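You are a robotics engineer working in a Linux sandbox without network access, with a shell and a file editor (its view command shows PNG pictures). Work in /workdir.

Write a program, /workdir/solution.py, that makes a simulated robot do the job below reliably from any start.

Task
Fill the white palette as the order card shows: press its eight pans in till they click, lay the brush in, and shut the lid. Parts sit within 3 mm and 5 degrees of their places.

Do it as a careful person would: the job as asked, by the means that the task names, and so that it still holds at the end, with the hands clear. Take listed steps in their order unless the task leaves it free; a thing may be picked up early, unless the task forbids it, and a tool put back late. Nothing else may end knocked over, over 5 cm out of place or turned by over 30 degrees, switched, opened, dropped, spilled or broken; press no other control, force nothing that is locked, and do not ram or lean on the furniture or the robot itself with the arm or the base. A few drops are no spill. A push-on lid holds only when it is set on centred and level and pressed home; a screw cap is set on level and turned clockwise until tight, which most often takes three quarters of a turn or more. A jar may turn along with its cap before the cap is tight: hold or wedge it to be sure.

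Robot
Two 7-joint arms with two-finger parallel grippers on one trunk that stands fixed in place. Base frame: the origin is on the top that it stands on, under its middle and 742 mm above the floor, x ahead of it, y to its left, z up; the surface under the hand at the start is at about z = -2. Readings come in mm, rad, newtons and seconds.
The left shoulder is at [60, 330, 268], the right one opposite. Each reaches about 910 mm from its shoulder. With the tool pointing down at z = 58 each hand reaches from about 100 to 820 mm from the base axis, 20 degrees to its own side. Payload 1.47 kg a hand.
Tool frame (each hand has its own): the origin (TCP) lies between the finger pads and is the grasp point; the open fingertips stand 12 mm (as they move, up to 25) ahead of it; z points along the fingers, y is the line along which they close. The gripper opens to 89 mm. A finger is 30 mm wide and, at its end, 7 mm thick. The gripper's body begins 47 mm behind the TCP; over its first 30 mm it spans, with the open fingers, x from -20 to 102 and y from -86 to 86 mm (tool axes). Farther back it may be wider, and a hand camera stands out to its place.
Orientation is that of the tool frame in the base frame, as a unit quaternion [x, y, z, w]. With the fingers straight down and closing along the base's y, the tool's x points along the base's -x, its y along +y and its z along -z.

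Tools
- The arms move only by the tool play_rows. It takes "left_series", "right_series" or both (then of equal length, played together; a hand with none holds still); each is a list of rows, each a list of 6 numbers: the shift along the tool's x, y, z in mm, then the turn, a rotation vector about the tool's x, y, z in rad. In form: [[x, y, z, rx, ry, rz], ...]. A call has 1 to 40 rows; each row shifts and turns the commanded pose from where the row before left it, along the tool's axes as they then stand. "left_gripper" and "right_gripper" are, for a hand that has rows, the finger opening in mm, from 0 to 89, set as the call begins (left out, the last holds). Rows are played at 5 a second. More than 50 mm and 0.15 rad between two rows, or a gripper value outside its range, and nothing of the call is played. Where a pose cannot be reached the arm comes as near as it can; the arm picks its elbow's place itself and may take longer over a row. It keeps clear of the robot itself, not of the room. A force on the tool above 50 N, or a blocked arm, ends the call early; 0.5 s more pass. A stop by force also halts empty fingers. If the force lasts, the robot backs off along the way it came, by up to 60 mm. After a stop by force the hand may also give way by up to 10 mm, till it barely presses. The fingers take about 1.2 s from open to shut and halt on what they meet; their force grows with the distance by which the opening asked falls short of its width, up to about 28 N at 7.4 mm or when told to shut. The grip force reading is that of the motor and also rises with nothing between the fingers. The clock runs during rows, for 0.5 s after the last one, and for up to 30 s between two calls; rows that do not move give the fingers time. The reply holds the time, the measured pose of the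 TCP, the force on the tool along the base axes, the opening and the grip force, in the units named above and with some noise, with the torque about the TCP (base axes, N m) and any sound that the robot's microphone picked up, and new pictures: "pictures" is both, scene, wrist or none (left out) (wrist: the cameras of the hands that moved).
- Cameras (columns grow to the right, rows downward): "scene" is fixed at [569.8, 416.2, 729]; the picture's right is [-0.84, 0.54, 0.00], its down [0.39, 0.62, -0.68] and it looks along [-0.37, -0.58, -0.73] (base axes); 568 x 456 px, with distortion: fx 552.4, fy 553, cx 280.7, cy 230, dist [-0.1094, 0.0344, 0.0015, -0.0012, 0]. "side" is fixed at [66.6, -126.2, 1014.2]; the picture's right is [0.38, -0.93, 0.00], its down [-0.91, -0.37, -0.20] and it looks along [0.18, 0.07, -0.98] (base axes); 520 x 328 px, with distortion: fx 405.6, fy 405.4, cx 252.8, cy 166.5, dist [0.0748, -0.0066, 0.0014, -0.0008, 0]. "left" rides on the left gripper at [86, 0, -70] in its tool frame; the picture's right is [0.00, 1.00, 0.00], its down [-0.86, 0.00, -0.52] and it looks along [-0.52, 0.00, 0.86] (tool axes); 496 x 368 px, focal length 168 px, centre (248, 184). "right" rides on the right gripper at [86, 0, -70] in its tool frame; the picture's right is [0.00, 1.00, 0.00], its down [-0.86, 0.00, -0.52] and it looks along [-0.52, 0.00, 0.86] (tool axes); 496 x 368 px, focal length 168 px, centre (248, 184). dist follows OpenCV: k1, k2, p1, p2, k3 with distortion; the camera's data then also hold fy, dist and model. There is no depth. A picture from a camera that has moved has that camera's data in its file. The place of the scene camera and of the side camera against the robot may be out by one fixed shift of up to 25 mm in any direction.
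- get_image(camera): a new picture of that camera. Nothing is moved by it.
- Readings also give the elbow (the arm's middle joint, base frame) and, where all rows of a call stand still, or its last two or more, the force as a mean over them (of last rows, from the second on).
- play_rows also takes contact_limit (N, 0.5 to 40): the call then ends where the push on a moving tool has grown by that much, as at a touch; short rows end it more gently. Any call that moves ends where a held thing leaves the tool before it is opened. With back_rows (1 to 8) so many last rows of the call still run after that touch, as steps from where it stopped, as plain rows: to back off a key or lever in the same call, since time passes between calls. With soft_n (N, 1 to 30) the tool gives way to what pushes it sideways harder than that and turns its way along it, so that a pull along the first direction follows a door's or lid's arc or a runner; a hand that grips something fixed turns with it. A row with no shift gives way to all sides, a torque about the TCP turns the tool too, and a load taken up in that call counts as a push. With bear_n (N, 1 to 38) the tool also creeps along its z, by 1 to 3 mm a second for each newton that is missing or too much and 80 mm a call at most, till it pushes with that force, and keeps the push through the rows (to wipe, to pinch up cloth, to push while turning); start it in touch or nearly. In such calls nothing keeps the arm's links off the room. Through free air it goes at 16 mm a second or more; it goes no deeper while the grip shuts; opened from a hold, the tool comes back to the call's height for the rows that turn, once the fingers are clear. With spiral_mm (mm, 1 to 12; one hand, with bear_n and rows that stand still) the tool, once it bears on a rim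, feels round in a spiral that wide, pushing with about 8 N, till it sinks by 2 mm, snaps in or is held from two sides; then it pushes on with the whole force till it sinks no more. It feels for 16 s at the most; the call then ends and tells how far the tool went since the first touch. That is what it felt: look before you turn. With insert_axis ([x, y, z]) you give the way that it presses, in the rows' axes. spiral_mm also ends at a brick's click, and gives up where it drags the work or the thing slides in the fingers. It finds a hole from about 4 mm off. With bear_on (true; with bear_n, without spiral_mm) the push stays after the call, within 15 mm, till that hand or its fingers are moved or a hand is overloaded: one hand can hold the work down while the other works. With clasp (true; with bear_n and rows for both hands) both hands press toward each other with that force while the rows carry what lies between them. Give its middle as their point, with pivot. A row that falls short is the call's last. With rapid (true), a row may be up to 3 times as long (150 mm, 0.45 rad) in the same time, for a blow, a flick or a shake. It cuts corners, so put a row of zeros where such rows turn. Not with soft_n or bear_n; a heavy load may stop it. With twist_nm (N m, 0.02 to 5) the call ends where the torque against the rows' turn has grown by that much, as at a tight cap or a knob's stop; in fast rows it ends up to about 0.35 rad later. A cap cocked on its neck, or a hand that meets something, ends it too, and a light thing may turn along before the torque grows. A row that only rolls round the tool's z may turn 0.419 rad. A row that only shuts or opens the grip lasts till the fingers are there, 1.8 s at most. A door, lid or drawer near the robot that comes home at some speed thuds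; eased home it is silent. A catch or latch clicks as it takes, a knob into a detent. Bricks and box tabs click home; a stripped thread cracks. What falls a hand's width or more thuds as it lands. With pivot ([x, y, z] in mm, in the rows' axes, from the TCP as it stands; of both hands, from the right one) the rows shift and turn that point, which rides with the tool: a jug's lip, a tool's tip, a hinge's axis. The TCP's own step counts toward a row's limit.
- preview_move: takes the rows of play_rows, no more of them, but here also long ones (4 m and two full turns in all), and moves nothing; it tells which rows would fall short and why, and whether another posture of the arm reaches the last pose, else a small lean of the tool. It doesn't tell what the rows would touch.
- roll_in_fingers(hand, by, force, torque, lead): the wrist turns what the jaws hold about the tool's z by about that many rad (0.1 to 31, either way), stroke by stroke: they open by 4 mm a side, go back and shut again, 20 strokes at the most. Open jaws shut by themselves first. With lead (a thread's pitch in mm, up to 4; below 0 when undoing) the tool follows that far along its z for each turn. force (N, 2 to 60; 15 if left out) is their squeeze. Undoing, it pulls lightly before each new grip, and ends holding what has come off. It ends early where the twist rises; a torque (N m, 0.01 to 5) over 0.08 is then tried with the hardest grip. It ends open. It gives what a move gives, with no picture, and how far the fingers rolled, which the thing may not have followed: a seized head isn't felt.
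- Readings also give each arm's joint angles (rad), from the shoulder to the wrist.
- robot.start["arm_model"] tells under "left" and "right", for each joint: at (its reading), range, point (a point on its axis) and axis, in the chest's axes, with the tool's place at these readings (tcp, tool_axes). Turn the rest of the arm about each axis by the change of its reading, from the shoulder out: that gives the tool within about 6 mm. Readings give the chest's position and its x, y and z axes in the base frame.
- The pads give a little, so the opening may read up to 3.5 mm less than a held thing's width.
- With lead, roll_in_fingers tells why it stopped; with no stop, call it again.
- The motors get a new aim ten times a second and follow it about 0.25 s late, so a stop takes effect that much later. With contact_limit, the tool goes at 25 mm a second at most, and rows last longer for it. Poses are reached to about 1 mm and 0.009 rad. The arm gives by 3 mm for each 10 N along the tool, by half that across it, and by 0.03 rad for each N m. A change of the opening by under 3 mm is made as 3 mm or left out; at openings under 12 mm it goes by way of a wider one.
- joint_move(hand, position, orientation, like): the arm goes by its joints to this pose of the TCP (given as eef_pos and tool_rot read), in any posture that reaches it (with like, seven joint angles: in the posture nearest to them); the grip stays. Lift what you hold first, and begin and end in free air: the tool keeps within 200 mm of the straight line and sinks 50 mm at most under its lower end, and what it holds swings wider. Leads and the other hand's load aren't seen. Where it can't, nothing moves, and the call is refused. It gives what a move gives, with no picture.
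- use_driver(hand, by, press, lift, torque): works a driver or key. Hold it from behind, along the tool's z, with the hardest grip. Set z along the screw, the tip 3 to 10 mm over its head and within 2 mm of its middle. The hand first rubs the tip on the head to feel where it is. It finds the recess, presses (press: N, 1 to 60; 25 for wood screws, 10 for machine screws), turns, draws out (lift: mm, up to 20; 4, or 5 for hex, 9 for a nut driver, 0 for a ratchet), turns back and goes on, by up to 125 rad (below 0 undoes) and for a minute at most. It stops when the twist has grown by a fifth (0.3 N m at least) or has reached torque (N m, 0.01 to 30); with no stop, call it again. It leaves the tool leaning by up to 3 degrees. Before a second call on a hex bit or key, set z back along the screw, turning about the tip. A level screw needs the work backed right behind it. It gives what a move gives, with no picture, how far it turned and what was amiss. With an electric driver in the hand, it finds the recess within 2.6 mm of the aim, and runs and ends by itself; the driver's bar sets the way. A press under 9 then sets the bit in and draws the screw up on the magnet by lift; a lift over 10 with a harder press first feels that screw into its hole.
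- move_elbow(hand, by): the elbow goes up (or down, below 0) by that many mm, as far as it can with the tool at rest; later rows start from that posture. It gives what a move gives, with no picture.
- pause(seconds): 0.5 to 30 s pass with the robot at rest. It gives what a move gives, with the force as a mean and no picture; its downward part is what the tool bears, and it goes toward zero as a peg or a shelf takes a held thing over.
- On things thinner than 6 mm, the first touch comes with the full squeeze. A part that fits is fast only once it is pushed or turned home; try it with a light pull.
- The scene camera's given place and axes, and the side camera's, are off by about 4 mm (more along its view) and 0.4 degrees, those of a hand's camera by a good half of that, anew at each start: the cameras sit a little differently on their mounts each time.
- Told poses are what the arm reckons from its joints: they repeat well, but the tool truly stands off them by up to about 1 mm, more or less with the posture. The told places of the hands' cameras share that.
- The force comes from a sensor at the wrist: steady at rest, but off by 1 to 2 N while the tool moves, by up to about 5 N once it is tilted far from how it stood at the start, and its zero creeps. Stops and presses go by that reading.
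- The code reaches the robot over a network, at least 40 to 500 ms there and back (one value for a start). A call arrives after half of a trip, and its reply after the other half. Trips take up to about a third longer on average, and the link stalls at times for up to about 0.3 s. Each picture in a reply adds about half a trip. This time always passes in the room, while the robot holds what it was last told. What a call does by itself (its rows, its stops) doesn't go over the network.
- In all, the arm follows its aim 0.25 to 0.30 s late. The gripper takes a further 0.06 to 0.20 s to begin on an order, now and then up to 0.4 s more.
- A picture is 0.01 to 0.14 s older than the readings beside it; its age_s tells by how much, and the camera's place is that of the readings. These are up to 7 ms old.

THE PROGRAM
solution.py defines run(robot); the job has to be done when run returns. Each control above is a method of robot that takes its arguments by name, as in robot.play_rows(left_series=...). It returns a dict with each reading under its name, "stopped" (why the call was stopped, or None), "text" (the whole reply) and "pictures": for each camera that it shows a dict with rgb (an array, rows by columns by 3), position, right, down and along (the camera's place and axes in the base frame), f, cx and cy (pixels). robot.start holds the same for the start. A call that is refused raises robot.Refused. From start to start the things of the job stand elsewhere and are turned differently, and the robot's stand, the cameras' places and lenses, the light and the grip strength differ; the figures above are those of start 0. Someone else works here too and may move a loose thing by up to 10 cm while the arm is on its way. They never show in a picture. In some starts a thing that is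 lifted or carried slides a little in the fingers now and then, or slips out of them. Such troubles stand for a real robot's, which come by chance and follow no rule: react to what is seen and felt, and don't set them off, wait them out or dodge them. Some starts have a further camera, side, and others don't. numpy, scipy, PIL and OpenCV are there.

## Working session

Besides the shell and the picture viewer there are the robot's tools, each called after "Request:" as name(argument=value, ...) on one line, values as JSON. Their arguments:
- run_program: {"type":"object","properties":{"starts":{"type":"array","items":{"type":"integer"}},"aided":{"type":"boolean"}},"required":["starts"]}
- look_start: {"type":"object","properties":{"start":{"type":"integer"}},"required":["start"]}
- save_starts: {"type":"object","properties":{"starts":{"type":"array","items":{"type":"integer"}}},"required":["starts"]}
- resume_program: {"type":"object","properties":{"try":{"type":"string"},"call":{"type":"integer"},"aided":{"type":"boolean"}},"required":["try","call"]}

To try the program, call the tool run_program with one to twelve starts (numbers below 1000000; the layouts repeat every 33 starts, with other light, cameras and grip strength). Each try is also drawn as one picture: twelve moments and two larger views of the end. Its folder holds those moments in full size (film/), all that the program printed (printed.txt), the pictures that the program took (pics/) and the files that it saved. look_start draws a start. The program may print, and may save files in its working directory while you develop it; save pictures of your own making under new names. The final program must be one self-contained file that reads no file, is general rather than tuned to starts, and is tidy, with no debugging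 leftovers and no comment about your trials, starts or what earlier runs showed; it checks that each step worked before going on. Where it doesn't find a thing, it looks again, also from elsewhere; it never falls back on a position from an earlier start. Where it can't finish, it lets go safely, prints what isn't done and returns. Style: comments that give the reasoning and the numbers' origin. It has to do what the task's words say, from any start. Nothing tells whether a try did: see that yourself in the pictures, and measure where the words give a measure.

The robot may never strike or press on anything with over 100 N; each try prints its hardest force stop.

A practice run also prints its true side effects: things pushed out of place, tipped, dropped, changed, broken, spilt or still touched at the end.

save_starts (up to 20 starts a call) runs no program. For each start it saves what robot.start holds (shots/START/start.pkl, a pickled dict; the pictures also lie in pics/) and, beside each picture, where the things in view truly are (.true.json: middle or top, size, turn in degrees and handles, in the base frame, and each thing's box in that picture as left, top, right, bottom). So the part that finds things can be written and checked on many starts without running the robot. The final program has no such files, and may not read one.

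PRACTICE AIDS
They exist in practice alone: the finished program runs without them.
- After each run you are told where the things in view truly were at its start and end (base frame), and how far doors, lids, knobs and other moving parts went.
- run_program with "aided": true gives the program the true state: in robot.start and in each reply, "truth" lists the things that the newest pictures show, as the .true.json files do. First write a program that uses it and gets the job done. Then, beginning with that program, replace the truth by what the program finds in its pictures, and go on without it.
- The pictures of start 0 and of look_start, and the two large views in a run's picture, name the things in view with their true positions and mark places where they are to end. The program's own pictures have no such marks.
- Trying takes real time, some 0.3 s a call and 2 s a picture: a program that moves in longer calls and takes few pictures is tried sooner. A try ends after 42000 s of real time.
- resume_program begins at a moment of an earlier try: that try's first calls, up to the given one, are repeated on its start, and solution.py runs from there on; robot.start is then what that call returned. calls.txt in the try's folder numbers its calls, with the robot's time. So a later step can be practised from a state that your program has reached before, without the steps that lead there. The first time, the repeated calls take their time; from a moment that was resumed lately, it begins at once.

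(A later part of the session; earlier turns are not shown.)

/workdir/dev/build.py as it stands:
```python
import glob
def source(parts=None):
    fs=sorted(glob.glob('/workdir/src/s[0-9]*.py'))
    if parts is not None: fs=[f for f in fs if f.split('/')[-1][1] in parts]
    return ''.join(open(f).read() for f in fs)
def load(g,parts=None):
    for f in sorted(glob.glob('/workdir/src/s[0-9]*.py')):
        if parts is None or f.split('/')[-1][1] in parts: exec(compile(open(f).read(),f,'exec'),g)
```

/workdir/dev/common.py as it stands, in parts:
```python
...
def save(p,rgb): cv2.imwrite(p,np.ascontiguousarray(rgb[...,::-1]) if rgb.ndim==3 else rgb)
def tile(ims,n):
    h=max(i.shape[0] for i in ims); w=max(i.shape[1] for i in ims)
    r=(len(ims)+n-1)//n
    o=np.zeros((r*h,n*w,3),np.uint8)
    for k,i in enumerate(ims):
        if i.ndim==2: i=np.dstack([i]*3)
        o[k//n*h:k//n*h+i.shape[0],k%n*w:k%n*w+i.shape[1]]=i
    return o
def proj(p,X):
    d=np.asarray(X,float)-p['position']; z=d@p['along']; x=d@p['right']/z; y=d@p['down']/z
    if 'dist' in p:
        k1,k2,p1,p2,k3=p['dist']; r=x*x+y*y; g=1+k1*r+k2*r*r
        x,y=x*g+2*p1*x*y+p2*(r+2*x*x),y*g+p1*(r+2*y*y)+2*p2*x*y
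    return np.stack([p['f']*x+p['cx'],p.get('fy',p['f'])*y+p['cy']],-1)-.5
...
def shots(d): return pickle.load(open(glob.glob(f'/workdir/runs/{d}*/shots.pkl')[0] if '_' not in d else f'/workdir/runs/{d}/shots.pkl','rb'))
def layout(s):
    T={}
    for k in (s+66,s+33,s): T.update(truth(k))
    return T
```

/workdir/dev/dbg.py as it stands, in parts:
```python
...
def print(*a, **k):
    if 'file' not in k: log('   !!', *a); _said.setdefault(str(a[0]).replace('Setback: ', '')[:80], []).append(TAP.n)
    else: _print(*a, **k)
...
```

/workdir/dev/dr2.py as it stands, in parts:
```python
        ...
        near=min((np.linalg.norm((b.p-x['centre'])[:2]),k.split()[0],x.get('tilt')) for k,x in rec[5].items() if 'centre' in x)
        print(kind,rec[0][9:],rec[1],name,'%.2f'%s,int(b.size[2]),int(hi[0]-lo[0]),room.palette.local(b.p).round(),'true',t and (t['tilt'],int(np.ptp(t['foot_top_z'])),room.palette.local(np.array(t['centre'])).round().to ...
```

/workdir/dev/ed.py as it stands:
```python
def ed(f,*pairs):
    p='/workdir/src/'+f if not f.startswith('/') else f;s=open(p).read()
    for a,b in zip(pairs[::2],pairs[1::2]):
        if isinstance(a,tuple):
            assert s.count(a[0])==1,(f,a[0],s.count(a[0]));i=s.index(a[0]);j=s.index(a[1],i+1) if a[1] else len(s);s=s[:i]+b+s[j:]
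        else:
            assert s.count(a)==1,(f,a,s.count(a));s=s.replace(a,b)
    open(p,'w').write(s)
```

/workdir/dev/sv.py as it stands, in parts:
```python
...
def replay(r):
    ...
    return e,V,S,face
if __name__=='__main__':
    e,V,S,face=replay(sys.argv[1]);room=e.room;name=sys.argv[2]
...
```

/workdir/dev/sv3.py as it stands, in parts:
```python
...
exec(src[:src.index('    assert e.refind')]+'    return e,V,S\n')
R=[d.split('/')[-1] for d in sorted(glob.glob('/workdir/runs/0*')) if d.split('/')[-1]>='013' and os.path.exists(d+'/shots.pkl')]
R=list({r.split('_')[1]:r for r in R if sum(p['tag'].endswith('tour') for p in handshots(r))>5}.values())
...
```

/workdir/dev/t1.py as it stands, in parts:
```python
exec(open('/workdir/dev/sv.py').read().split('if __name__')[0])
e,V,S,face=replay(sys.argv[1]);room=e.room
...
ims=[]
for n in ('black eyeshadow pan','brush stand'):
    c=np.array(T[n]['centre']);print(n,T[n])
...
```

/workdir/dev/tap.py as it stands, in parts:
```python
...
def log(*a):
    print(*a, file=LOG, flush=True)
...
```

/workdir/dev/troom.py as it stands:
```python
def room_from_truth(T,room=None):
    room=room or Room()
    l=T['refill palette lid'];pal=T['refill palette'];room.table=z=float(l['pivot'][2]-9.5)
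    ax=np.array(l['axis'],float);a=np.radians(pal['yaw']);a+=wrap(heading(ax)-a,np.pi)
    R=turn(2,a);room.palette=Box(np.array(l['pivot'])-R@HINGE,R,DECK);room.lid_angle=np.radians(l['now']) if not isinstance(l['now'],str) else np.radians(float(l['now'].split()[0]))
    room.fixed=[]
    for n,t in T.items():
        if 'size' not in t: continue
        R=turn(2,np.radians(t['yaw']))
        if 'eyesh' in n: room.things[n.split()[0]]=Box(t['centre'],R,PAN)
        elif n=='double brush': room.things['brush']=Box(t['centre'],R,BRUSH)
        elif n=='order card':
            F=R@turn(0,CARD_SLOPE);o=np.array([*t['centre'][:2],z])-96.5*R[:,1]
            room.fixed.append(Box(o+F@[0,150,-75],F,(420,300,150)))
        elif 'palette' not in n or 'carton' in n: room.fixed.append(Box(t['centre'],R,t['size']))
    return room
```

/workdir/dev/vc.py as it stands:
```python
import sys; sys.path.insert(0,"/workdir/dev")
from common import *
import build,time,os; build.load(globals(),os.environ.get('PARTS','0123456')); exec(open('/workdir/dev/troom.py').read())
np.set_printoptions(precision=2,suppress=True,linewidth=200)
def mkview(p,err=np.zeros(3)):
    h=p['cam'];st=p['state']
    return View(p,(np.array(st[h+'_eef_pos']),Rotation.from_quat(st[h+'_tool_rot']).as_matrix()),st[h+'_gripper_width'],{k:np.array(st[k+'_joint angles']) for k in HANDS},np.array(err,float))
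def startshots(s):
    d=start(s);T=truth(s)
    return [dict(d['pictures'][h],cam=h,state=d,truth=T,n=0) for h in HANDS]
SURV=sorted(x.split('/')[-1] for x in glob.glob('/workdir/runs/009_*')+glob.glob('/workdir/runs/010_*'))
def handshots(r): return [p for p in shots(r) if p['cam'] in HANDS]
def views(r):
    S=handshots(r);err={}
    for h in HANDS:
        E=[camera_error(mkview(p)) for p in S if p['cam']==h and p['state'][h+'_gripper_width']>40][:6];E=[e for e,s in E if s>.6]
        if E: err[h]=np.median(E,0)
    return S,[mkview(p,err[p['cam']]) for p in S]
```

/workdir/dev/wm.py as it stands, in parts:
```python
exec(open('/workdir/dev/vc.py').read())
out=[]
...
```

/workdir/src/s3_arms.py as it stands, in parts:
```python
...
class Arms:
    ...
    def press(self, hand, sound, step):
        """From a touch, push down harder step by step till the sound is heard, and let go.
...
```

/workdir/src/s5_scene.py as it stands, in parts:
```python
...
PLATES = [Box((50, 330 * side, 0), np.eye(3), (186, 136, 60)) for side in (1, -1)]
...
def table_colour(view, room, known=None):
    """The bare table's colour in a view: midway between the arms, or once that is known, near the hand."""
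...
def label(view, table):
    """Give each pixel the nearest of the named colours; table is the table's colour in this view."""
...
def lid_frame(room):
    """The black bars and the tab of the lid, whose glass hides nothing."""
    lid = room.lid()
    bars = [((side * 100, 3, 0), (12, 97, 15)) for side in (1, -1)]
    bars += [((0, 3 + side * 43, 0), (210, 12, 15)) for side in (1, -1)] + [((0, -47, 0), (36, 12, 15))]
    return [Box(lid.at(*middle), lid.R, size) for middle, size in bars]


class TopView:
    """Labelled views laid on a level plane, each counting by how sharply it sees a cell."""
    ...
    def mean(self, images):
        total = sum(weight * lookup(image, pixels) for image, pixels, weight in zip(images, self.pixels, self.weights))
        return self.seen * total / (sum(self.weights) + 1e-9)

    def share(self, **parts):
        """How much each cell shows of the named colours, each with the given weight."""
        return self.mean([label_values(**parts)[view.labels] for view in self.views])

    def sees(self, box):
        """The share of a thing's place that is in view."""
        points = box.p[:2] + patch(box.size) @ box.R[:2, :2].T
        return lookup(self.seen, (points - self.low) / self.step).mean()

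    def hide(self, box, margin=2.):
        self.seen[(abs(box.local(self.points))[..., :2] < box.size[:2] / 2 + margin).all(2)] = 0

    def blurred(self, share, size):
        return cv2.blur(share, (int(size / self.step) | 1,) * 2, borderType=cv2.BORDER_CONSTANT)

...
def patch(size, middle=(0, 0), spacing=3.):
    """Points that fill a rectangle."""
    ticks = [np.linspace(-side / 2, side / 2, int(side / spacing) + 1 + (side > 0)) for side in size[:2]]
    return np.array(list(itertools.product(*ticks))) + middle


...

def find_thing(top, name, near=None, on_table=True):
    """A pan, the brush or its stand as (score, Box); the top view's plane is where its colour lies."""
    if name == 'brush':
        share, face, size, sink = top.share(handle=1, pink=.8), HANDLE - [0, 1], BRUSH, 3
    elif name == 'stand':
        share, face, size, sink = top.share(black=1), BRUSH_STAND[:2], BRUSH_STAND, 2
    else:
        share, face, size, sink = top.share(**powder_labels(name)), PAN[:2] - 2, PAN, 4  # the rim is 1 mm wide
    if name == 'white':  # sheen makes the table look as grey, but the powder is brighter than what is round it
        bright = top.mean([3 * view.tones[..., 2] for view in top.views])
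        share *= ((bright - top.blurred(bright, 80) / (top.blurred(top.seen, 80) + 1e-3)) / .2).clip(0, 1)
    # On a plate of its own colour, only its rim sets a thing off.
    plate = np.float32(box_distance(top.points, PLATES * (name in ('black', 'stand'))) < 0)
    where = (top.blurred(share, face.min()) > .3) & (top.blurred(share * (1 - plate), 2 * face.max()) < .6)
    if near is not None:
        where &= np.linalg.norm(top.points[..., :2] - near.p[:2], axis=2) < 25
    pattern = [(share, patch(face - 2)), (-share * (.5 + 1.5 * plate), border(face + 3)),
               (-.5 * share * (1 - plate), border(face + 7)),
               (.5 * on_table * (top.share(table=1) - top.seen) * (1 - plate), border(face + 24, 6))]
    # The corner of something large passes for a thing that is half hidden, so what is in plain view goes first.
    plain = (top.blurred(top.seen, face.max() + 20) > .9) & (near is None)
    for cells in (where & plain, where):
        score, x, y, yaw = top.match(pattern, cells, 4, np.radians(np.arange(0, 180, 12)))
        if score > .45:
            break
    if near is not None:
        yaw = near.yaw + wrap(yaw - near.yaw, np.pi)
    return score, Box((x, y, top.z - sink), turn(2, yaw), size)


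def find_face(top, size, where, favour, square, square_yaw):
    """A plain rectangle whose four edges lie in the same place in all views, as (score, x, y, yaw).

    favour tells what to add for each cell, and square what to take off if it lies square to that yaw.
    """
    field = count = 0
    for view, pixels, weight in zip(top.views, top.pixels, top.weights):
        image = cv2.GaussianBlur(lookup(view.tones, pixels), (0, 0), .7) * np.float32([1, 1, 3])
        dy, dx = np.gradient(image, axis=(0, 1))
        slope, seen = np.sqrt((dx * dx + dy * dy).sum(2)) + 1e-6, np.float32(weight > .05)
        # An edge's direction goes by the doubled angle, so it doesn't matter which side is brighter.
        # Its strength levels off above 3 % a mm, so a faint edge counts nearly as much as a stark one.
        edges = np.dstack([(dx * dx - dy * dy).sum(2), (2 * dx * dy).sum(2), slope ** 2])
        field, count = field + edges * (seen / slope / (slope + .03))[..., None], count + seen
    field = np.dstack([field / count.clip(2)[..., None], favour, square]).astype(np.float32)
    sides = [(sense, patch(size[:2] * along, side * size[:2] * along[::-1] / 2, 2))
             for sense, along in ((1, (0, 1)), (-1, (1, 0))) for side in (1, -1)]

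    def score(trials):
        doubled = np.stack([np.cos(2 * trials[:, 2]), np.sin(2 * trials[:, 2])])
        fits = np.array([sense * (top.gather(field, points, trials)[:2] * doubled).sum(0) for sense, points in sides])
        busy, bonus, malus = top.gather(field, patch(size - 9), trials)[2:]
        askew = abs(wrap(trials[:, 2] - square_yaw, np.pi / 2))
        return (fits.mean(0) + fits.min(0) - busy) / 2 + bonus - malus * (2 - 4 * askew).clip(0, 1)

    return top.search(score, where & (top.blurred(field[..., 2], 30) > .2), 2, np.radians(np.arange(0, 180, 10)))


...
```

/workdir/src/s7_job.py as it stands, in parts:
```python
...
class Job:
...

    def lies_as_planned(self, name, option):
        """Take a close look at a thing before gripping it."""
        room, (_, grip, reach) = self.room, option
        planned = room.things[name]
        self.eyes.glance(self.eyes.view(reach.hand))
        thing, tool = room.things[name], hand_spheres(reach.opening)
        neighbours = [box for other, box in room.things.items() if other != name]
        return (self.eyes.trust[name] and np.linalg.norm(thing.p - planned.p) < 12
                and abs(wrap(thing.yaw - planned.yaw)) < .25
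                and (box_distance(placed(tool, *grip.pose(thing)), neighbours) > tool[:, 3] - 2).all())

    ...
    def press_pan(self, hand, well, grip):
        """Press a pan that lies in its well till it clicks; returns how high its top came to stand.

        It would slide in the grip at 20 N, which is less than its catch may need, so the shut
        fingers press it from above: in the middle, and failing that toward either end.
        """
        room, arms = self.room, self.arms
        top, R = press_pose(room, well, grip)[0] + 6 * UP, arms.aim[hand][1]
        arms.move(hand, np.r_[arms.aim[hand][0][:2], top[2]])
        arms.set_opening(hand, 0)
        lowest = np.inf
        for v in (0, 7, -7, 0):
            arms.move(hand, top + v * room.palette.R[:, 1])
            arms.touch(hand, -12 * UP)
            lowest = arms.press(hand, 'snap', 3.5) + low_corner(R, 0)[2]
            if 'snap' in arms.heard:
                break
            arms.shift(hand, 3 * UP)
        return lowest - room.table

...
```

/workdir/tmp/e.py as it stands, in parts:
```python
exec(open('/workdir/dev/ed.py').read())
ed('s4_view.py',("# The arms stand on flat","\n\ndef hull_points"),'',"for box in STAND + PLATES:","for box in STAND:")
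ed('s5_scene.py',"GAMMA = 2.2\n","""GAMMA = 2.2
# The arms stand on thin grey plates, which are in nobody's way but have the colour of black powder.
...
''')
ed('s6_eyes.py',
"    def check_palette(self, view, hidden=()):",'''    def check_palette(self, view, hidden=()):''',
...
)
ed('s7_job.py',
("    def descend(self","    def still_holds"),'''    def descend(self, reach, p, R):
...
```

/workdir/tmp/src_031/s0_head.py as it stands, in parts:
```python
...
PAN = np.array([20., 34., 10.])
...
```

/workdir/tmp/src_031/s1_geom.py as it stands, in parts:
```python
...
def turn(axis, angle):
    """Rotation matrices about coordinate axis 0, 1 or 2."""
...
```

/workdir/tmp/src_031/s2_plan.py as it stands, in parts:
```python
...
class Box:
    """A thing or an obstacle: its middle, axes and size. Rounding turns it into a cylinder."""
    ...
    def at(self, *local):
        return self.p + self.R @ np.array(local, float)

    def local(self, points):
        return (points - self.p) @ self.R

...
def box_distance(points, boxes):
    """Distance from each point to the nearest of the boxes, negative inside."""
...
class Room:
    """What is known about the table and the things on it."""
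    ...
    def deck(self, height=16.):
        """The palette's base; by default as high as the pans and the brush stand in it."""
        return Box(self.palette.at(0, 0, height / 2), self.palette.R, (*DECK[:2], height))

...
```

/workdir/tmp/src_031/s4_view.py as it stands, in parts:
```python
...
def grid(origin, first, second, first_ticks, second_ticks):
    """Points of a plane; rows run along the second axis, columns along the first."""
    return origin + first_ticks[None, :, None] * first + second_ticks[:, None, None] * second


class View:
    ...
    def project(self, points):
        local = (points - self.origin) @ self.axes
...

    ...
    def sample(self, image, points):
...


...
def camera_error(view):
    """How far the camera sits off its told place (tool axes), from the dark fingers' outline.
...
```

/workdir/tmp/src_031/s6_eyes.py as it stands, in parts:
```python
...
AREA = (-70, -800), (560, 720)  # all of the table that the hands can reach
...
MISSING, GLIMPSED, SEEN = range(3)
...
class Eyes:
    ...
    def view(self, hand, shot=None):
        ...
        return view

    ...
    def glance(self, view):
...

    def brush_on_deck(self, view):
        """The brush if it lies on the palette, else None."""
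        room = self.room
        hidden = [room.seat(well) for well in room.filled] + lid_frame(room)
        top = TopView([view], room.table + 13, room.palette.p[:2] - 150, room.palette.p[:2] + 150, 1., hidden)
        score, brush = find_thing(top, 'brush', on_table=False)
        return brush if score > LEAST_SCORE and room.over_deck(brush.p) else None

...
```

View /workdir/tmp/a.png

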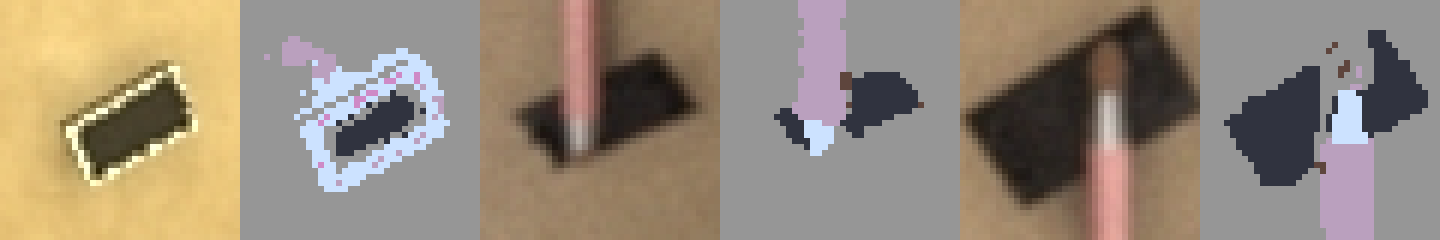

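```bash
cd /workdir && cp -r src tmp/src_032 && df -h . | tail -1 && free -g | head -2 && cat > dev/sv4.py <<'E'
exec(open('/workdir/dev/sv.py').read().split('if __name__')[0])
R=[d.split('/')[-1] for d in sorted(glob.glob('/workdir/runs/0*')) if d.split('/')[-1]>='013' and os.path.exists(d+'/shots.pkl')]
R=list({r.split('_')[1]:r for r in R if 'tour get_image' in open(f'/workdir/runs/{r}/log.txt').read()}.values())
OLD={};exec(''.join(open(f).read() for f in sorted(glob.glob('/workdir/tmp/src_032/s[0-5]*'))),OLD)
for r in R[int(sys.argv[1])::2]:
    e,V,S,face=replay(r);room=e.room;T={**layout(int(r.split('start')[1])%33),**S[-1]['truth']};o=[]
    top=TopView(V,room.table+9,*AREA,1.5,[room.deck(12),*lid_frame(room),*room.fixed])
    s,b=find_thing(top,'brush');top.hide(b);seen0=top.seen.copy();o.append('brush %.2f'%s)
    for f in (OLD['find_thing'],find_thing):
        top.seen=seen0.copy();o.append('|')
        for n,k in (('stand','brush stand'),('black','black eyeshadow pan')):
            t=T.get(k)
            if not t: o.append('none');continue
            B=Box(t['centre'],turn(2,np.radians(t['yaw'])),t['size'])
            s,x=f(top,n,B);se=top.sees(B);top.hide(B);s2,x2=f(top,n)
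            o.append('%s %.2f(%.1f) f %.2f%s'%(n[0],s,se,s2,x2.p[:2].round().astype(int).tolist() if s2>.3 else ''))
    print(r.split('start')[1],*o,flush=True)
E
python - <<'E'
exec(open('/workdir/dev/ed.py').read())
ed('s5_scene.py',("    if name == 'white':  # sheen makes","    # On a plate of its own"),'''    # Sheen makes the table look as grey as white powder and shade as dark as black, so these two also
    # go by how they stand out from what is round them: white by about 0.35, black by 0.8.
    if name == 'white':
        share *= (top.contrast() / .2).clip(0, 1)
    if name in ('black', 'stand'):
        share += top.share(table=1) * (-top.contrast() / .2 - 1.5).clip(0, 1)
''',
'''    def sees(self, box):''','''    def contrast(self):
        """The logarithm of each cell's brightness against that of its surroundings."""
        bright = self.mean([3 * view.tones[..., 2] for view in self.views])
        return bright - self.blurred(bright, 100) / (self.blurred(self.seen, 100) + 1e-3)

    def sees(self, box):''')
E
(python dev/sv4.py 0 > tmp/o0 & python dev/sv4.py 1 > tmp/o1; wait); cat tmp/o0 tmp/o1 | sort -n
```

```text
/dev/vda        252G  6.7G   75G   9% /
               total        used        free      shared  buff/cache   available
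Mem:               3           0           3           0           0           3
2 brush 0.74 | s 0.59(1.0) f 0.41[3, -280] b 0.38(1.0) f 0.25 | s 0.69(1.0) f 0.42[413, -680] b 0.68(1.0) f 0.63[410, -666]
3 brush 0.68 | s 0.46(1.0) f 0.43[-3, 277] b 0.71(1.0) f 0.26 | s 0.61(1.0) f 0.42[-1, 277] b 0.76(1.0) f 0.57[316, -620]
5 brush 0.45 | s 0.62(1.0) f 0.45[-4, -380] b 0.76(1.0) f 0.46[-8, 361] | s 0.80(1.0) f 0.43[-4, -381] b 0.72(1.0) f 0.49[505, -785]
7 brush 0.60 | s 0.59(1.0) f 0.48[-5, -380] b 0.77(1.0) f 0.44[-8, -276] | s 0.83(1.0) f 0.44[-5, -381] b 0.84(1.0) f 0.53[-63, -713]
8 brush 0.69 | s 0.66(1.0) f 0.49[-4, -382] b 0.63(1.0) f 0.23 | s 0.78(1.0) f 0.46[-1, -384] b 0.82(1.0) f 0.62[322, -685]
9 brush 0.56 | s 0.63(1.0) f 0.52[-1, -383] b 0.57(1.0) f 0.09 | s 0.84(1.0) f 0.50[-1, -382] b 0.80(1.0) f 0.67[325, -681]
15 brush 0.64 | s 0.78(1.0) f 0.47[-5, -381] b 0.57(1.0) f 0.12 | s 0.90(1.0) f 0.42[8, -379] b 0.74(1.0) f 0.63[305, -686]
17 brush 0.48 | s 0.46(1.0) f 0.41[5, 280] b 0.65(1.0) f 0.27 | s 0.54(1.0) f 0.40[5, 280] b 0.80(1.0) f 0.71[347, -687]
18 brush 0.80 | s 0.60(1.0) f 0.45[0, -383] b 0.77(1.0) f 0.47[-3, -275] | s 0.76(1.0) f 0.45[1, -384] b 0.85(1.0) f 0.68[331, -645]
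20 brush 0.62 | s 0.61(1.0) f 0.53[-3, -383] b 0.54(1.0) f 0.33[-3, -275] | s 0.85(1.0) f 0.53[-3, -383] b 0.54(1.0) f 0.67[400, -681]
25 brush 0.80 | s 0.75(1.0) f 0.49[0, -375] b 0.58(1.0) f 0.24 | s 0.87(1.0) f 0.48[4, -377] b 0.76(1.0) f 0.64[314, -684]
26 brush 0.59 | s 0.63(1.0) f 0.44[-3, -381] b 0.63(1.0) f 0.27 | s 0.83(1.0) f 0.39[10, -382] b 0.79(1.0) f 0.51[312, -680]
32 brush 0.78 | s 0.67(1.0) f 0.39[5, 280] b 0.70(1.0) f 0.33[139, 712] | s 0.87(1.0) f 0.45[126, -298] b 0.70(1.0) f 0.33[139, 712]
35 brush 0.69 | s 0.59(1.0) f 0.55[1, 379] b 0.24(1.0) f 0.09 | s 0.75(1.0) f 0.55[1, 380] b 0.59(1.0) f 0.56[410, -681]
38 brush 0.52 | s 0.63(1.0) f 0.52[-3, -381] b 0.78(1.0) f 0.43[-10, 297] | s 0.78(1.0) f 0.49[-3, -381] b 0.76(1.0) f 0.56[359, -505]
40 brush 0.59 | s 0.56(1.0) f 0.49[7, -380] b 0.80(1.0) f 0.44[-10, -276] | s 0.80(1.0) f 0.48[7, 279] b 0.88(1.0) f 0.50[-64, -718]
49 brush 0.69 | s 0.51(1.0) f 0.42[11, 375] b 0.69(1.0) f 0.65[-61, -715] | s 0.74(1.0) f 0.43[11, 375] b 0.70(1.0) f 0.82[417, -684]
53 brush 0.66 | s 0.63(1.0) f 0.51[125, -299] b 0.59(1.0) f 0.48[-6, -275] | s 0.85(1.0) f 0.51[125, -299] b 0.63(1.0) f 0.67[399, -680]
55 brush 0.60 | s 0.58(1.0) f 0.47[126, -298] b 0.80(1.0) f 0.48[-6, 277] | s 0.71(1.0) f 0.49[127, -298] b 0.83(1.0) f 0.79[360, -683]
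61 brush 0.70 | s 0.69(1.0) f 0.42[5, -376] b 0.54(1.0) f 0.30[134, 714] | s 0.87(1.0) f 0.45[5, -381] b 0.70(1.0) f 0.70[335, -686]
165 brush 0.56 | s 0.60(1.0) f 0.46[-2, -382] b 0.77(1.0) f 0.48[-7, -276] | s 0.76(1.0) f 0.45[-3, 276] b 0.81(1.0) f 0.43[402, -772]
166 brush 0.58 | s 0.65(0.9) f 0.45[3, 371] b 0.77(1.0) f 0.40[2, -294] | s 0.83(0.9) f 0.44[1, 281] b 0.79(1.0) f 0.40[363, -524]
169 brush 0.47 | s 0.46(1.0) f 0.38[125, -298] b 0.68(1.0) f 0.39[-7, 359] | s 0.73(1.0) f 0.41[128, -298] b 0.70(1.0) f 0.63[-62, -715]
171 brush 0.67 | s 0.61(1.0) f 0.40[-9, 283] b 0.78(1.0) f 0.35[-13, -275] | s 0.83(1.0) f 0.41[4, -382] b 0.81(1.0) f 0.65[381, -684]
175 brush 0.57 | s 0.40(1.0) f 0.40[7, -371] b 0.74(1.0) f 0.24 | s 0.58(1.0) f 0.42[128, 296] b 0.88(1.0) f 0.55[-62, -721]
176 brush 0.61 | s 0.67(1.0) f 0.37[108, -281] b 0.59(1.0) f 0.35[22, -384] | s 0.77(1.0) f 0.41[126, -298] b 0.70(1.0) f 0.75[356, -684]
177 brush 0.54 | s 0.46(1.0) f 0.45[125, -297] b 0.85(1.0) f 0.40[-10, -275] | s 0.66(1.0) f 0.49[128, -298] b 0.92(1.0) f 0.55[341, -454]
178 brush 0.67 | s 0.52(1.0) f 0.40[124, 297] b 0.62(1.0) f 0.35[11, -383] | s 0.70(1.0) f 0.43[126, 297] b 0.67(1.0) f 0.67[333, -684]
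179 brush 0.60 | s 0.63(1.0) f 0.47[7, -280] b 0.71(1.0) f 0.25 | s 0.86(1.0) f 0.48[7, -280] b 0.76(1.0) f 0.44[516, -751]
181 brush 0.67 | s 0.51(1.0) f 0.48[0, -387] b 0.77(1.0) f 0.49[-3, 293] | s 0.74(1.0) f 0.47[1, -387] b 0.76(1.0) f 0.71[416, -682]
184 brush 0.59 | s 0.60(1.0) f 0.41[127, 298] b 0.64(1.0) f 0.38[22, -385] | s 0.85(1.0) f 0.41[128, 298] b 0.71(1.0) f 0.80[363, -684]
186 brush 0.73 | s 0.64(0.9) f 0.42[127, -297] b 0.60(1.0) f 0.30[-70, -313] | s 0.71(0.9) f 0.45[410, -667] b 0.68(1.0) f 0.69[417, -686]
187 brush 0.65 | s 0.58(1.0) f 0.37[9, 370] b 0.79(1.0) f 0.32[17, -386] | s 0.74(1.0) f 0.40[9, 372] b 0.84(1.0) f 0.74[361, -684]
188 brush 0.69 | s 0.65(1.0) f 0.51[-3, -384] b 0.65(1.0) f 0.24 | s 0.83(1.0) f 0.51[-2, -384] b 0.66(1.0) f 0.78[359, -680]
189 brush 0.62 | s 0.43(1.0) f 0.37[-13, -363] b 0.66(1.0) f 0.34[-2, 359] | s 0.48(1.0) f 0.46[411, -662] b 0.80(1.0) f 0.75[414, -681]
192 brush 0.67 | s 0.61(1.0) f 0.37[110, -281] b 0.67(1.0) f 0.30 | s 0.84(1.0) f 0.43[126, 296] b 0.80(1.0) f 0.67[325, -684]
193 brush 0.75 | s 0.61(1.0) f 0.53[6, -381] b 0.64(1.0) f 0.23 | s 0.81(1.0) f 0.54[6, -381] b 0.80(1.0) f 0.70[334, -686]
194 brush 0.39 | s 0.37(0.8) f 0.47[-8, 282] b 0.35(1.0) f 0.35[10, 379] | s 0.66(0.8) f 0.42[-5, -380] b 0.61(1.0) f 0.39[-74, -708]
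195 brush 0.59 | s 0.59(1.0) f 0.43[4, 372] b 0.76(1.0) f 0.36[554, 615] | s 0.76(1.0) f 0.44[128, 298] b 0.76(1.0) f 0.46[443, -722]
196 brush 0.42 | s 0.57(1.0) f 0.45[8, 373] b 0.67(1.0) f 0.38[-12, -275] | s 0.76(1.0) f 0.44[7, 373] b 0.67(1.0) f 0.46[321, -408]
```

```bash
cd /workdir && cat > dev/t2.py <<'E'
exec(open('/workdir/dev/vc.py').read())
for s in range(33):
    T=layout(s);o=[]
    for n,t in T.items():
        if 'centre' in t and ('pan' in n or 'brush' in n):
            B=Box(t['centre'],turn(2,np.radians(t['yaw'])),t['size']);P=B.p+np.c_[patch(B.size),0*patch(B.size)[:,0]]@B.R.T
            f=(box_distance(P,PLATES)<0).mean()
            if f>0:o.append('%s %.2f %s z%s'%(n.split()[0],f,t['centre'][:2],t['foot_top_z']))
    if o:print(s,*o)
E
python dev/t2.py
```

```text
5 double 0.25 [173.0, -385.0] z[-6.0, 6.0]
14 brown 0.23 [152.0, -376.0] z[-1.0, 9.0]
20 black 0.72 [-21.0, 391.0] z[-1.0, 9.0] blue 0.29 [151.0, 385.0] z[-1.0, 9.0]
21 blue 0.20 [154.0, 298.0] z[-1.0, 9.0]
22 brown 0.27 [148.0, 298.0] z[-9.0, 1.0]
25 pink 0.01 [161.0, 383.0] z[-4.0, 6.0]
```

```bash
cd /workdir && cat > dev/t3.py <<'E'
exec(open('/workdir/dev/vc.py').read())
R=[d.split('/')[-1] for d in sorted(glob.glob('/workdir/runs/0*')) if d.split('/')[-1]>='013' and os.path.exists(d+'/shots.pkl')]
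R=list({r.split('_')[1]:r for r in R if 'tour get_image' in open(f'/workdir/runs/{r}/log.txt').read()}.values())
ims=[];D=[]
for r in R:
    S=handshots(r);t=S[min(7,len(S)-1)]['truth'].get('black eyeshadow pan')
    if not t: continue
    c=np.array(t['centre'])
    for p in S:
        if p['tag'].endswith('lies_as_planned') and np.linalg.norm((np.array(p['state'][p['cam']+'_eef_pos'])-c)[:2])<35:
            x,y=proj(p,c).astype(int);im=cv2.resize(p['rgb'][y-40:y+40,x-40:x+40],None,fx=2,fy=2);cv2.putText(im,r.split('start')[1],(2,12),0,.45,(255,0,0),1);ims.append(im);break
save('/workdir/tmp/a.png',tile(ims,9))
E
python dev/t3.py
```

```text
(no output)
```

View /workdir/tmp/a.png

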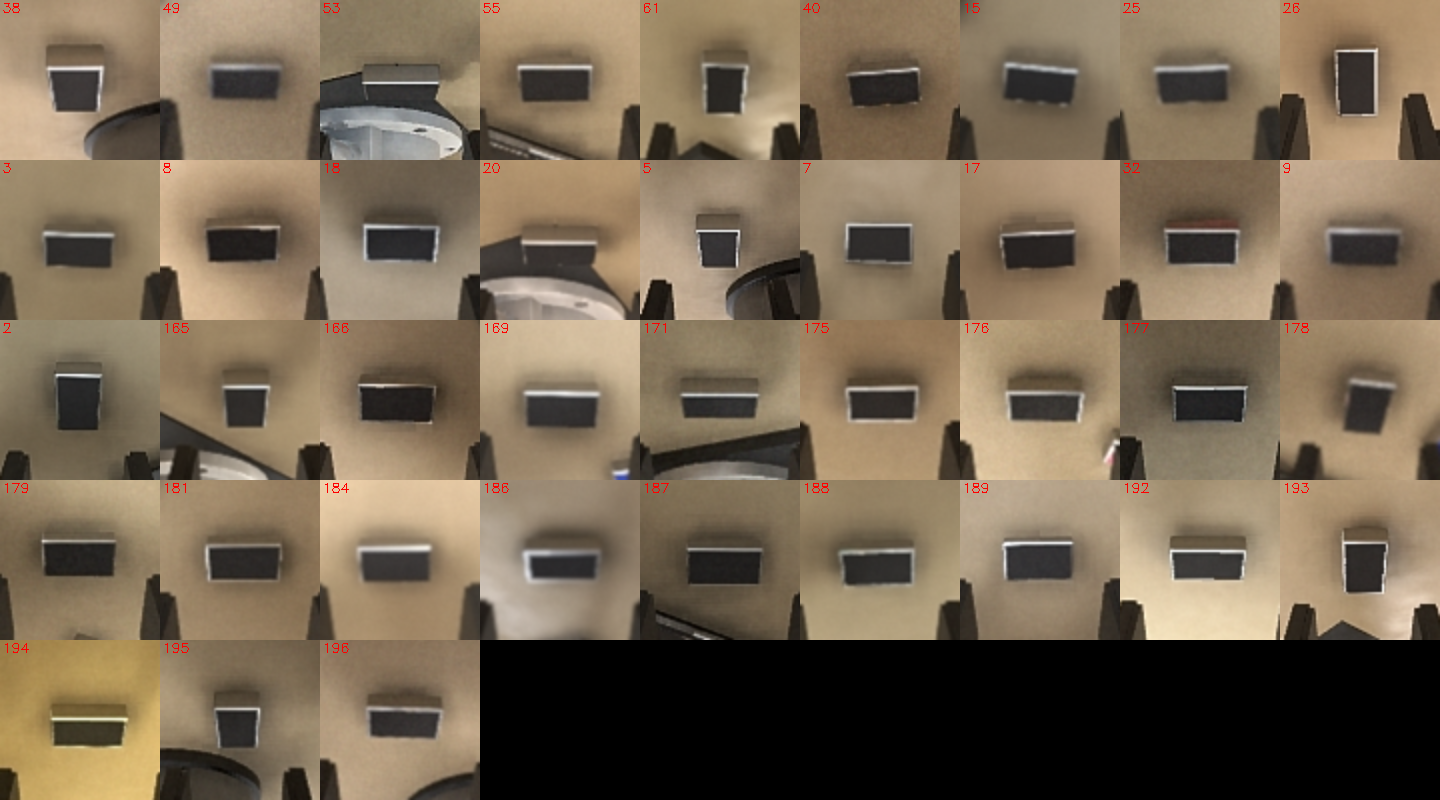

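```bash
cd /workdir && python - <<'E'
exec(open('/workdir/dev/ed.py').read())
ed('s5_scene.py',"        share += top.share(table=1) * (-top.contrast() / .2 - 1.5).clip(0, 1)\n","        share += (top.blurred(share, 12) > .2) * top.share(table=1) * (-top.contrast() / .2 - 1.5).clip(0, 1)\n",
'''def find_face(top,''','''def rim_gleam(view, pan):
    """By how much the edge of a pan's top that faces the camera is brighter than both its sides."""
    camera = pan.local(view.origin)
    across = abs(camera[:2]).argmax()
    outward, length = pan.R[:, across] * np.sign(camera[across]), PAN[1 - across]
    middle = pan.at(0, 0, PAN[2] / 2) + outward * PAN[across] / 2
    pixel = 1 / np.linalg.norm(view.project(middle + outward) - view.project(middle))
    points = grid(middle, outward, pan.R[:, 1 - across], pixel * np.arange(-7, 7.1, .5), length * np.linspace(-.35, .35, 9))
    shade = np.log(view.sample(view.rgb, points).mean(2) + 20)
    return np.median((shade[:, 6:-6] - np.maximum(shade[:, :-12], shade[:, 12:])).max(1))


def find_face(top,''')
E
cat > dev/t4.py <<'E'
exec(open('/workdir/dev/vc.py').read())
R=[d.split('/')[-1] for d in sorted(glob.glob('/workdir/runs/0*')) if d.split('/')[-1]>='013' and os.path.exists(d+'/shots.pkl')]
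R=list({r.split('_')[1]:r for r in R if 'tour get_image' in open(f'/workdir/runs/{r}/log.txt').read()}.values())
def go(S,p,c,tz,yaw):
    P=[q for q in S if q['tag'].endswith('tour') and q['cam']==p['cam']][:4];vs=[mkview(q) for q in P];room=Room();room.table=tz
    off=camera_error(vs[1])[0];tc=table_colour(min(vs,key=lambda v:np.hypot(*v.p[:2])),room)
    v=mkview(p,off);label(v,table_colour(v,room,tc));top=TopView([v],tz+9,c[:2]-100,c[:2]+100,1.2)
    s,b=find_thing(top,'black',Box(c,turn(2,yaw),PAN));return '%.2f g%.2f'%(s,rim_gleam(v,b))
for r in R:
    S=handshots(r);t=S[min(7,len(S)-1)]['truth'].get('black eyeshadow pan')
    if not t: continue
    c=np.array(t['centre']);o=[]
    for p in S:
        if p['tag'].endswith('lies_as_planned'):
            e=np.array(p['state'][p['cam']+'_eef_pos'])
            if np.linalg.norm((e-c)[:2])<35 and not o: o.append(go(S,p,c,c[2]-5,np.radians(t['yaw'])))
            elif '194' in r and 300<p['n']<420: print('   false',p['n'],go(S,p,e,c[2]-5,0))
    print(r.split('start')[1],*o,end='; ')
E
python dev/t4.py; (python dev/sv4.py 0 > tmp/o0 & python dev/sv4.py 1 > tmp/o1; wait); cat tmp/o0 tmp/o1 | sort -n | cut -d'|' -f1,3 | sed 's/(1.0)//g; s/brush//'
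```

```text
35; 38 0.85 g0.70; 49 0.92 g0.40; 53 0.55 g0.73; 55 0.94 g0.62; 61 0.80 g0.36; 40 0.96 g0.75; 15 0.92 g0.56; 25 0.91 g0.55; 26 0.78 g0.81; 3 0.93 g0.71; 8 0.91 g0.32; 18 0.81 g0.95; 20 0.34 g0.63; 5 0.92 g0.78; 7 0.82 g0.43; 17 0.97 g0.66; 32 0.87 g0.92; 9 0.95 g0.46; 2 0.95 g0.78; 165 0.88 g0.82; 166 0.92 g0.85; 169 0.96 g0.59; 171 0.84 g0.73; 175 0.79 g0.97; 176 0.83 g0.69; 177 0.91 g0.99; 178 0.86 g0.49; 179 0.97 g0.47; 181 0.90 g0.36; 184 0.93 g0.52; 186 0.77 g0.48; 187 0.95 g0.59; 188 0.88 g0.67; 189 0.94 g0.73; 192 0.88 g0.89; 193 0.89 g0.72;    false 307 0.61 g0.04
   false 309 0.54 g-0.09
   false 311 0.56 g-0.11
   false 322 0.54 g-0.09
   false 333 0.56 g0.06
   false 353 0.59 g0.05
   false 355 0.55 g0.03
   false 359 0.60 g0.06
   false 380 0.53 g0.02
   false 384 0.55 g0.03
   false 390 0.62 g0.06
   false 401 0.46 g0.04
   false 411 0.66 g-0.06
194 0.77 g0.86; 195 0.87 g0.87; 196 0.83 g0.66; 2  0.74 | s 0.69 f 0.40[4, -380] b 0.58 f 0.52[293, -364]
3  0.68 | s 0.61 f 0.42[-1, 277] b 0.79 f 0.29
5  0.45 | s 0.81 f 0.43[-4, -381] b 0.76 f 0.46[-8, 361]
7  0.60 | s 0.82 f 0.48[-5, -380] b 0.84 f 0.39[15, 390]
8  0.69 | s 0.77 f 0.48[-4, -382] b 0.81 f 0.23
9  0.56 | s 0.83 f 0.52[-1, -383] b 0.77 f 0.33[447, -496]
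15  0.64 | s 0.89 f 0.48[-5, -381] b 0.74 f 0.12
17  0.48 | s 0.54 f 0.41[5, 280] b 0.78 f 0.33[16, -391]
18  0.80 | s 0.75 f 0.45[1, -384] b 0.85 f 0.47[-3, -275]
20  0.62 | s 0.82 f 0.53[-3, -383] b 0.55 f 0.33[-3, -275]
25  0.80 | s 0.86 f 0.50[1, -377] b 0.75 f 0.24
26  0.59 | s 0.82 f 0.44[-3, -382] b 0.79 f 0.43[398, 718]
32  0.78 | s 0.86 f 0.44[126, -298] b 0.70 f 0.33[139, 712]
35  0.69 | s 0.75 f 0.55[1, 380] b 0.39 f 0.09
38  0.52 | s 0.78 f 0.50[-3, -381] b 0.78 f 0.43[-10, 297]
40  0.59 | s 0.79 f 0.48[8, 279] b 0.88 f 0.44[-10, -276]
49  0.69 | s 0.74 f 0.45[12, 375] b 0.71 f 0.65[-61, -715]
53  0.66 | s 0.83 f 0.51[125, -299] b 0.63 f 0.48[-6, -275]
55  0.60 | s 0.72 f 0.49[127, -298] b 0.84 f 0.48[-7, 277]
61  0.70 | s 0.86 f 0.48[5, -379] b 0.70 f 0.30[134, 714]
165  0.56 | s 0.74 f 0.45[-3, 276] b 0.85 f 0.48[-7, -276]
166  0.58 | s 0.83(0.9) f 0.46[3, 371] b 0.79 f 0.40[2, -294]
169  0.47 | s 0.71 f 0.41[128, -298] b 0.70 f 0.39[-7, 359]
171  0.67 | s 0.82 f 0.41[127, -299] b 0.86 f 0.34[164, 184]
175  0.57 | s 0.57 f 0.43[8, -371] b 0.88 f 0.31[20, 391]
176  0.61 | s 0.77 f 0.40[109, -281] b 0.69 f 0.37[22, -384]
177  0.54 | s 0.68 f 0.49[128, -298] b 0.92 f 0.47[342, -457]
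178  0.67 | s 0.67 f 0.43[125, 297] b 0.67 f 0.33[12, -389]
179  0.60 | s 0.85 f 0.48[7, -280] b 0.77 f 0.25
181  0.67 | s 0.74 f 0.46[-1, -385] b 0.77 f 0.49[-3, 293]
184  0.59 | s 0.83 f 0.41[128, 298] b 0.71 f 0.39[22, -385]
186  0.73 | s 0.72(0.9) f 0.45[129, -297] b 0.68 f 0.39[-70, -314]
187  0.65 | s 0.73 f 0.43[8, 371] b 0.84 f 0.45[20, -387]
188  0.69 | s 0.81 f 0.51[-2, -384] b 0.66 f 0.27
189  0.62 | s 0.48 f 0.41[110, -280] b 0.80 f 0.34[-2, 359]
192  0.67 | s 0.82 f 0.41[110, -280] b 0.80 f 0.37[19, -394]
193  0.75 | s 0.81 f 0.54[6, -381] b 0.80 f 0.30[130, 715]
194  0.39 | s 0.59(0.8) f 0.45[3, 283] b 0.57 f 0.40[13, 388]
195  0.59 | s 0.78 f 0.42[5, -383] b 0.77 f 0.36[549, 618]
196  0.42 | s 0.77 f 0.47[7, 373] b 0.69 f 0.39[-12, -275]
```

```bash
cd /workdir && python - <<'E'
exec(open('/workdir/dev/ed.py').read())
ed('s5_scene.py',("    # On a plate of its own colour, only","    where = (top.blurred(share, face.min())"),'''    # On a plate of its own colour only its rim sets the pan off, and nothing the stand.
    plate = np.float32(box_distance(top.points, PLATES * (name in ('black', 'stand'))) < 0)
    share *= 1 - plate * (name == 'stand')
''')
ed('s6_eyes.py','''    def brush_on_deck(self, view):''','''    def inspect(self, name, hand):
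        """Look at a thing from right above it."""
        view = self.view(hand)
        self.glance(view)
        thing = self.room.things[name]
        # A pan's rim gleams by 0.3 or more, the edge of a black patch of something else by under 0.1.
        if name == 'black' and self.trust[name] and name not in self.dropped and rim_gleam(view, thing) < .18:
            self.trust[name] = MISSING
            self.mirages.append(thing)

    def brush_on_deck(self, view):''')
ed('s7_job.py',"        self.eyes.glance(self.eyes.view(reach.hand))\n","        self.eyes.inspect(name, reach.hand)\n","arms.press(hand, 'snap', 3.5)","arms.press(hand, 'snap', 2.)")
E
for r in runs/031* runs/032* runs/027*; do echo $(basename $r) $(grep -h "held brush\|on deck" $r/log.txt | sed -E 's/ +/ /g; s/tilt [0-9]+//; s/array//' | cut -c1-100); done; n=$(grep -n "held brush" runs/032_start187/log.txt runs/031_start187/log.txt 2>/dev/null| head -1); echo $n
```

```text
031_start165 # held brush shift 1.50 [ 289. -251. 50.] err [ 0.5 -0.4 0.5] 0deg # on deck ('[ 292. -251. 9.] err [ 0.6 -0. 0.8] 1deg ', ([-0.8, 22.3, 10. ]))
031_start166 # held brush shift -0.25 [ 345. -124. 42.] err [-1.2 -0.2 0.8] -0deg # on deck ('[ 346. -123. 1.] err [0.3 0.1 1.3] 1deg ', ([-0.2, 22. , 10. ]))
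031_start169 # held brush shift -1.00 [ 326. -212. 42.] err [-0.3 0.8 -0.6] 0deg # on deck ('[ 324. -211. 2.] err [0.3 1. 0.7] -0deg ', ([ 0.3, 22.6, 10. ]))
031_start171 # held brush shift 0.75 [275. 132. 43.] err [-0.8 -0.5 0.2] 0deg # on deck ('[275. 131. 3.] err [-0.3 -0.3 1.7] 0deg ', ([-0.1, 21.7, 10. ]))
031_start175 # held brush shift 0.25 [266. 19. 43.] err [ 0.3 -0.8 -0.7] 0deg # on deck ('[266. 18. 2.] err [-0.5 -0.2 0.3] -0deg ', ([ 0.4, 21.7, 10. ]))
031_start176 # held brush shift 1.25 [320. 177. 42.] err [-0.5 -0. 0.2] 0deg # on deck ('[320. 176. 2.] err [-0.3 -0.1 1.3] 1deg ', ([-0.1, 22.2, 10. ]))
031_start177 # held brush shift 0.50 [ 338. -105. 44.] err [-0.2 -0. 0.4] 0deg # on deck ('[ 338. -104. 3.] err [-0.2 -0. 1. ] -1deg ', ([-0.1, 22.2, 10. ]))
031_start178 # held brush shift 0.25 [376. 235. 44.] err [ 0.5 -0.3 0.7] -0deg # on deck ('[375. 236. 3.] err [0.5 0.9 1.1] 1deg ', ([ 0.2, 22.8, 10. ]))
031_start179 # held brush shift 0.25 [ 309. -222. 45.] err [1.3 0.4 0. ] -0deg # on deck ('[ 305. -227. 6.] err [-0.6 -0.4 1.8] -1deg ', ([ 1.8, 21.1, 10. ]))
031_start181 # held brush shift 0.50 [ 448. -105. 52.] err [-0.4 -0.4 0. ] -0deg # on deck ('[ 447. -105. 11.] err [-0.1 -0.1 0.8] 0deg ', ([ 0.9, 22.7, 10. ]))
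032_start184 # held brush shift 0.75 [292. 201. 47.] err [-0.2 0.8 -0.1] 0deg # on deck ('[290. 207. 7.] err [-0.3 1.6 0.7] 0deg ', ([ 1.6, 21. , 10. ]))
032_start186 # held brush shift 1.00 [198. 147. 43.] err [-0.1 -0.5 0.8] 0deg # on deck ('[198. 148. 3.] err [0.1 1.1 0.7] 0deg ', ([ 0.2, 22.3, 10. ]))
032_start187 # held brush shift 0.25 [292. 131. 44.] err [-1. 0.6 0.2] -0deg # on deck ('[292. 137. 5.] err [0.9 0.1 1.1] 0deg ', ([-1.8, 22.2, 10. ]))
032_start188 # held brush shift -0.50 [397. 88. 51.] err [-1.1 -0.1 -0.1] 0deg # on deck ('[397. 87. 10.] err [0.9 0.6 0.3] 1deg ', ([ 0.6, 22.3, 10. ]))
032_start189 # held brush shift 0.50 [200. 94. 42.] err [-0.3 0.3 0.3] 0deg # on deck ('[198. 93. 1.] err [-0.8 -0.2 0.6] 0deg ', ([ 0.2, 21.7, 10. ]))
032_start192 # held brush shift -0.75 [322. 120. 46.] err [-1.3 0.8 0.5] -2deg # on deck ('[316. 121. 6.] err [0.1 0.3 0.9] 0deg ', ([-1.4, 22.3, 10. ]))
032_start193 # held brush shift -1.25 [363. 95. 49.] err [1.1 0.2 0.2] 1deg # on deck ('[357. 94. 12.] err [-0.4 0.3 2. ] 0deg ', ([-2.4, 21.9, 10. ]))
032_start194 # held brush shift -3.50 [ 268. -126. 45.] err [-0.5 0.8 0.2] -0deg # on deck ('[ 271. -127. 4.] err [-0.1 0.5 0.1] 0deg ', ([ 0.2, 22.6, 10. ]))
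032_start195 # held brush shift 0.25 [265. -86. 44.] err [-0.4 -0.4 -0.1] -0deg # on deck ('[266. -86. 4.] err [-0.4 -0.6 0.6] -0deg ', ([-0. , 21.8, 10. ]))
032_start196 # held brush shift -0.75 [ 320. -168. 46.] err [-1.4 0.6 0.1] -0deg # on deck ('[ 321. -168. 6.] err [-1.4 0.6 0.7] 1deg ', ([ 0.3, 22.4, 10. ]))
027_start17 # on deck None # on deck None # held brush shift -0.50 [244. 144. 44.] err [-0.2 -0.3 1.4] 0deg # on deck ('[246. 139. 3.] err [ 0.4 -0.5 0.5] -0deg ', ([ 2.6, 23. , 10. ]))
027_start2 # held brush shift -1.00 [285. -27. 42.] err [-0.1 0.1 -0.2] 0deg # on deck ('[284. -27. 0.] err [ 0.1 -0.1 0.5] 0deg ', ([ 0.6, 22.8, 10. ]))
027_start32 # held brush shift 1.00 [ 281. -133. 46.] err [ 0.2 -0.2 0. ] -0deg # on deck ('[ 282. -134. 4.] err [-0.3 1. 0.3] 0deg ', ([-1.3, 22.5, 10. ]))
027_start9 # held brush shift -0.75 [309. 183. 49.] err [-0.9 0.7 -0.2] -0deg # on deck ('[307. 191. 8.] err [0.9 0.2 1.5] 1deg ', ([ 0.9, 21. , 10. ]))
runs/032_start187/log.txt:515: # held brush shift 0.25 [292. 131. 44.] err [-1. 0.6 0.2] -0deg tilt 0
```

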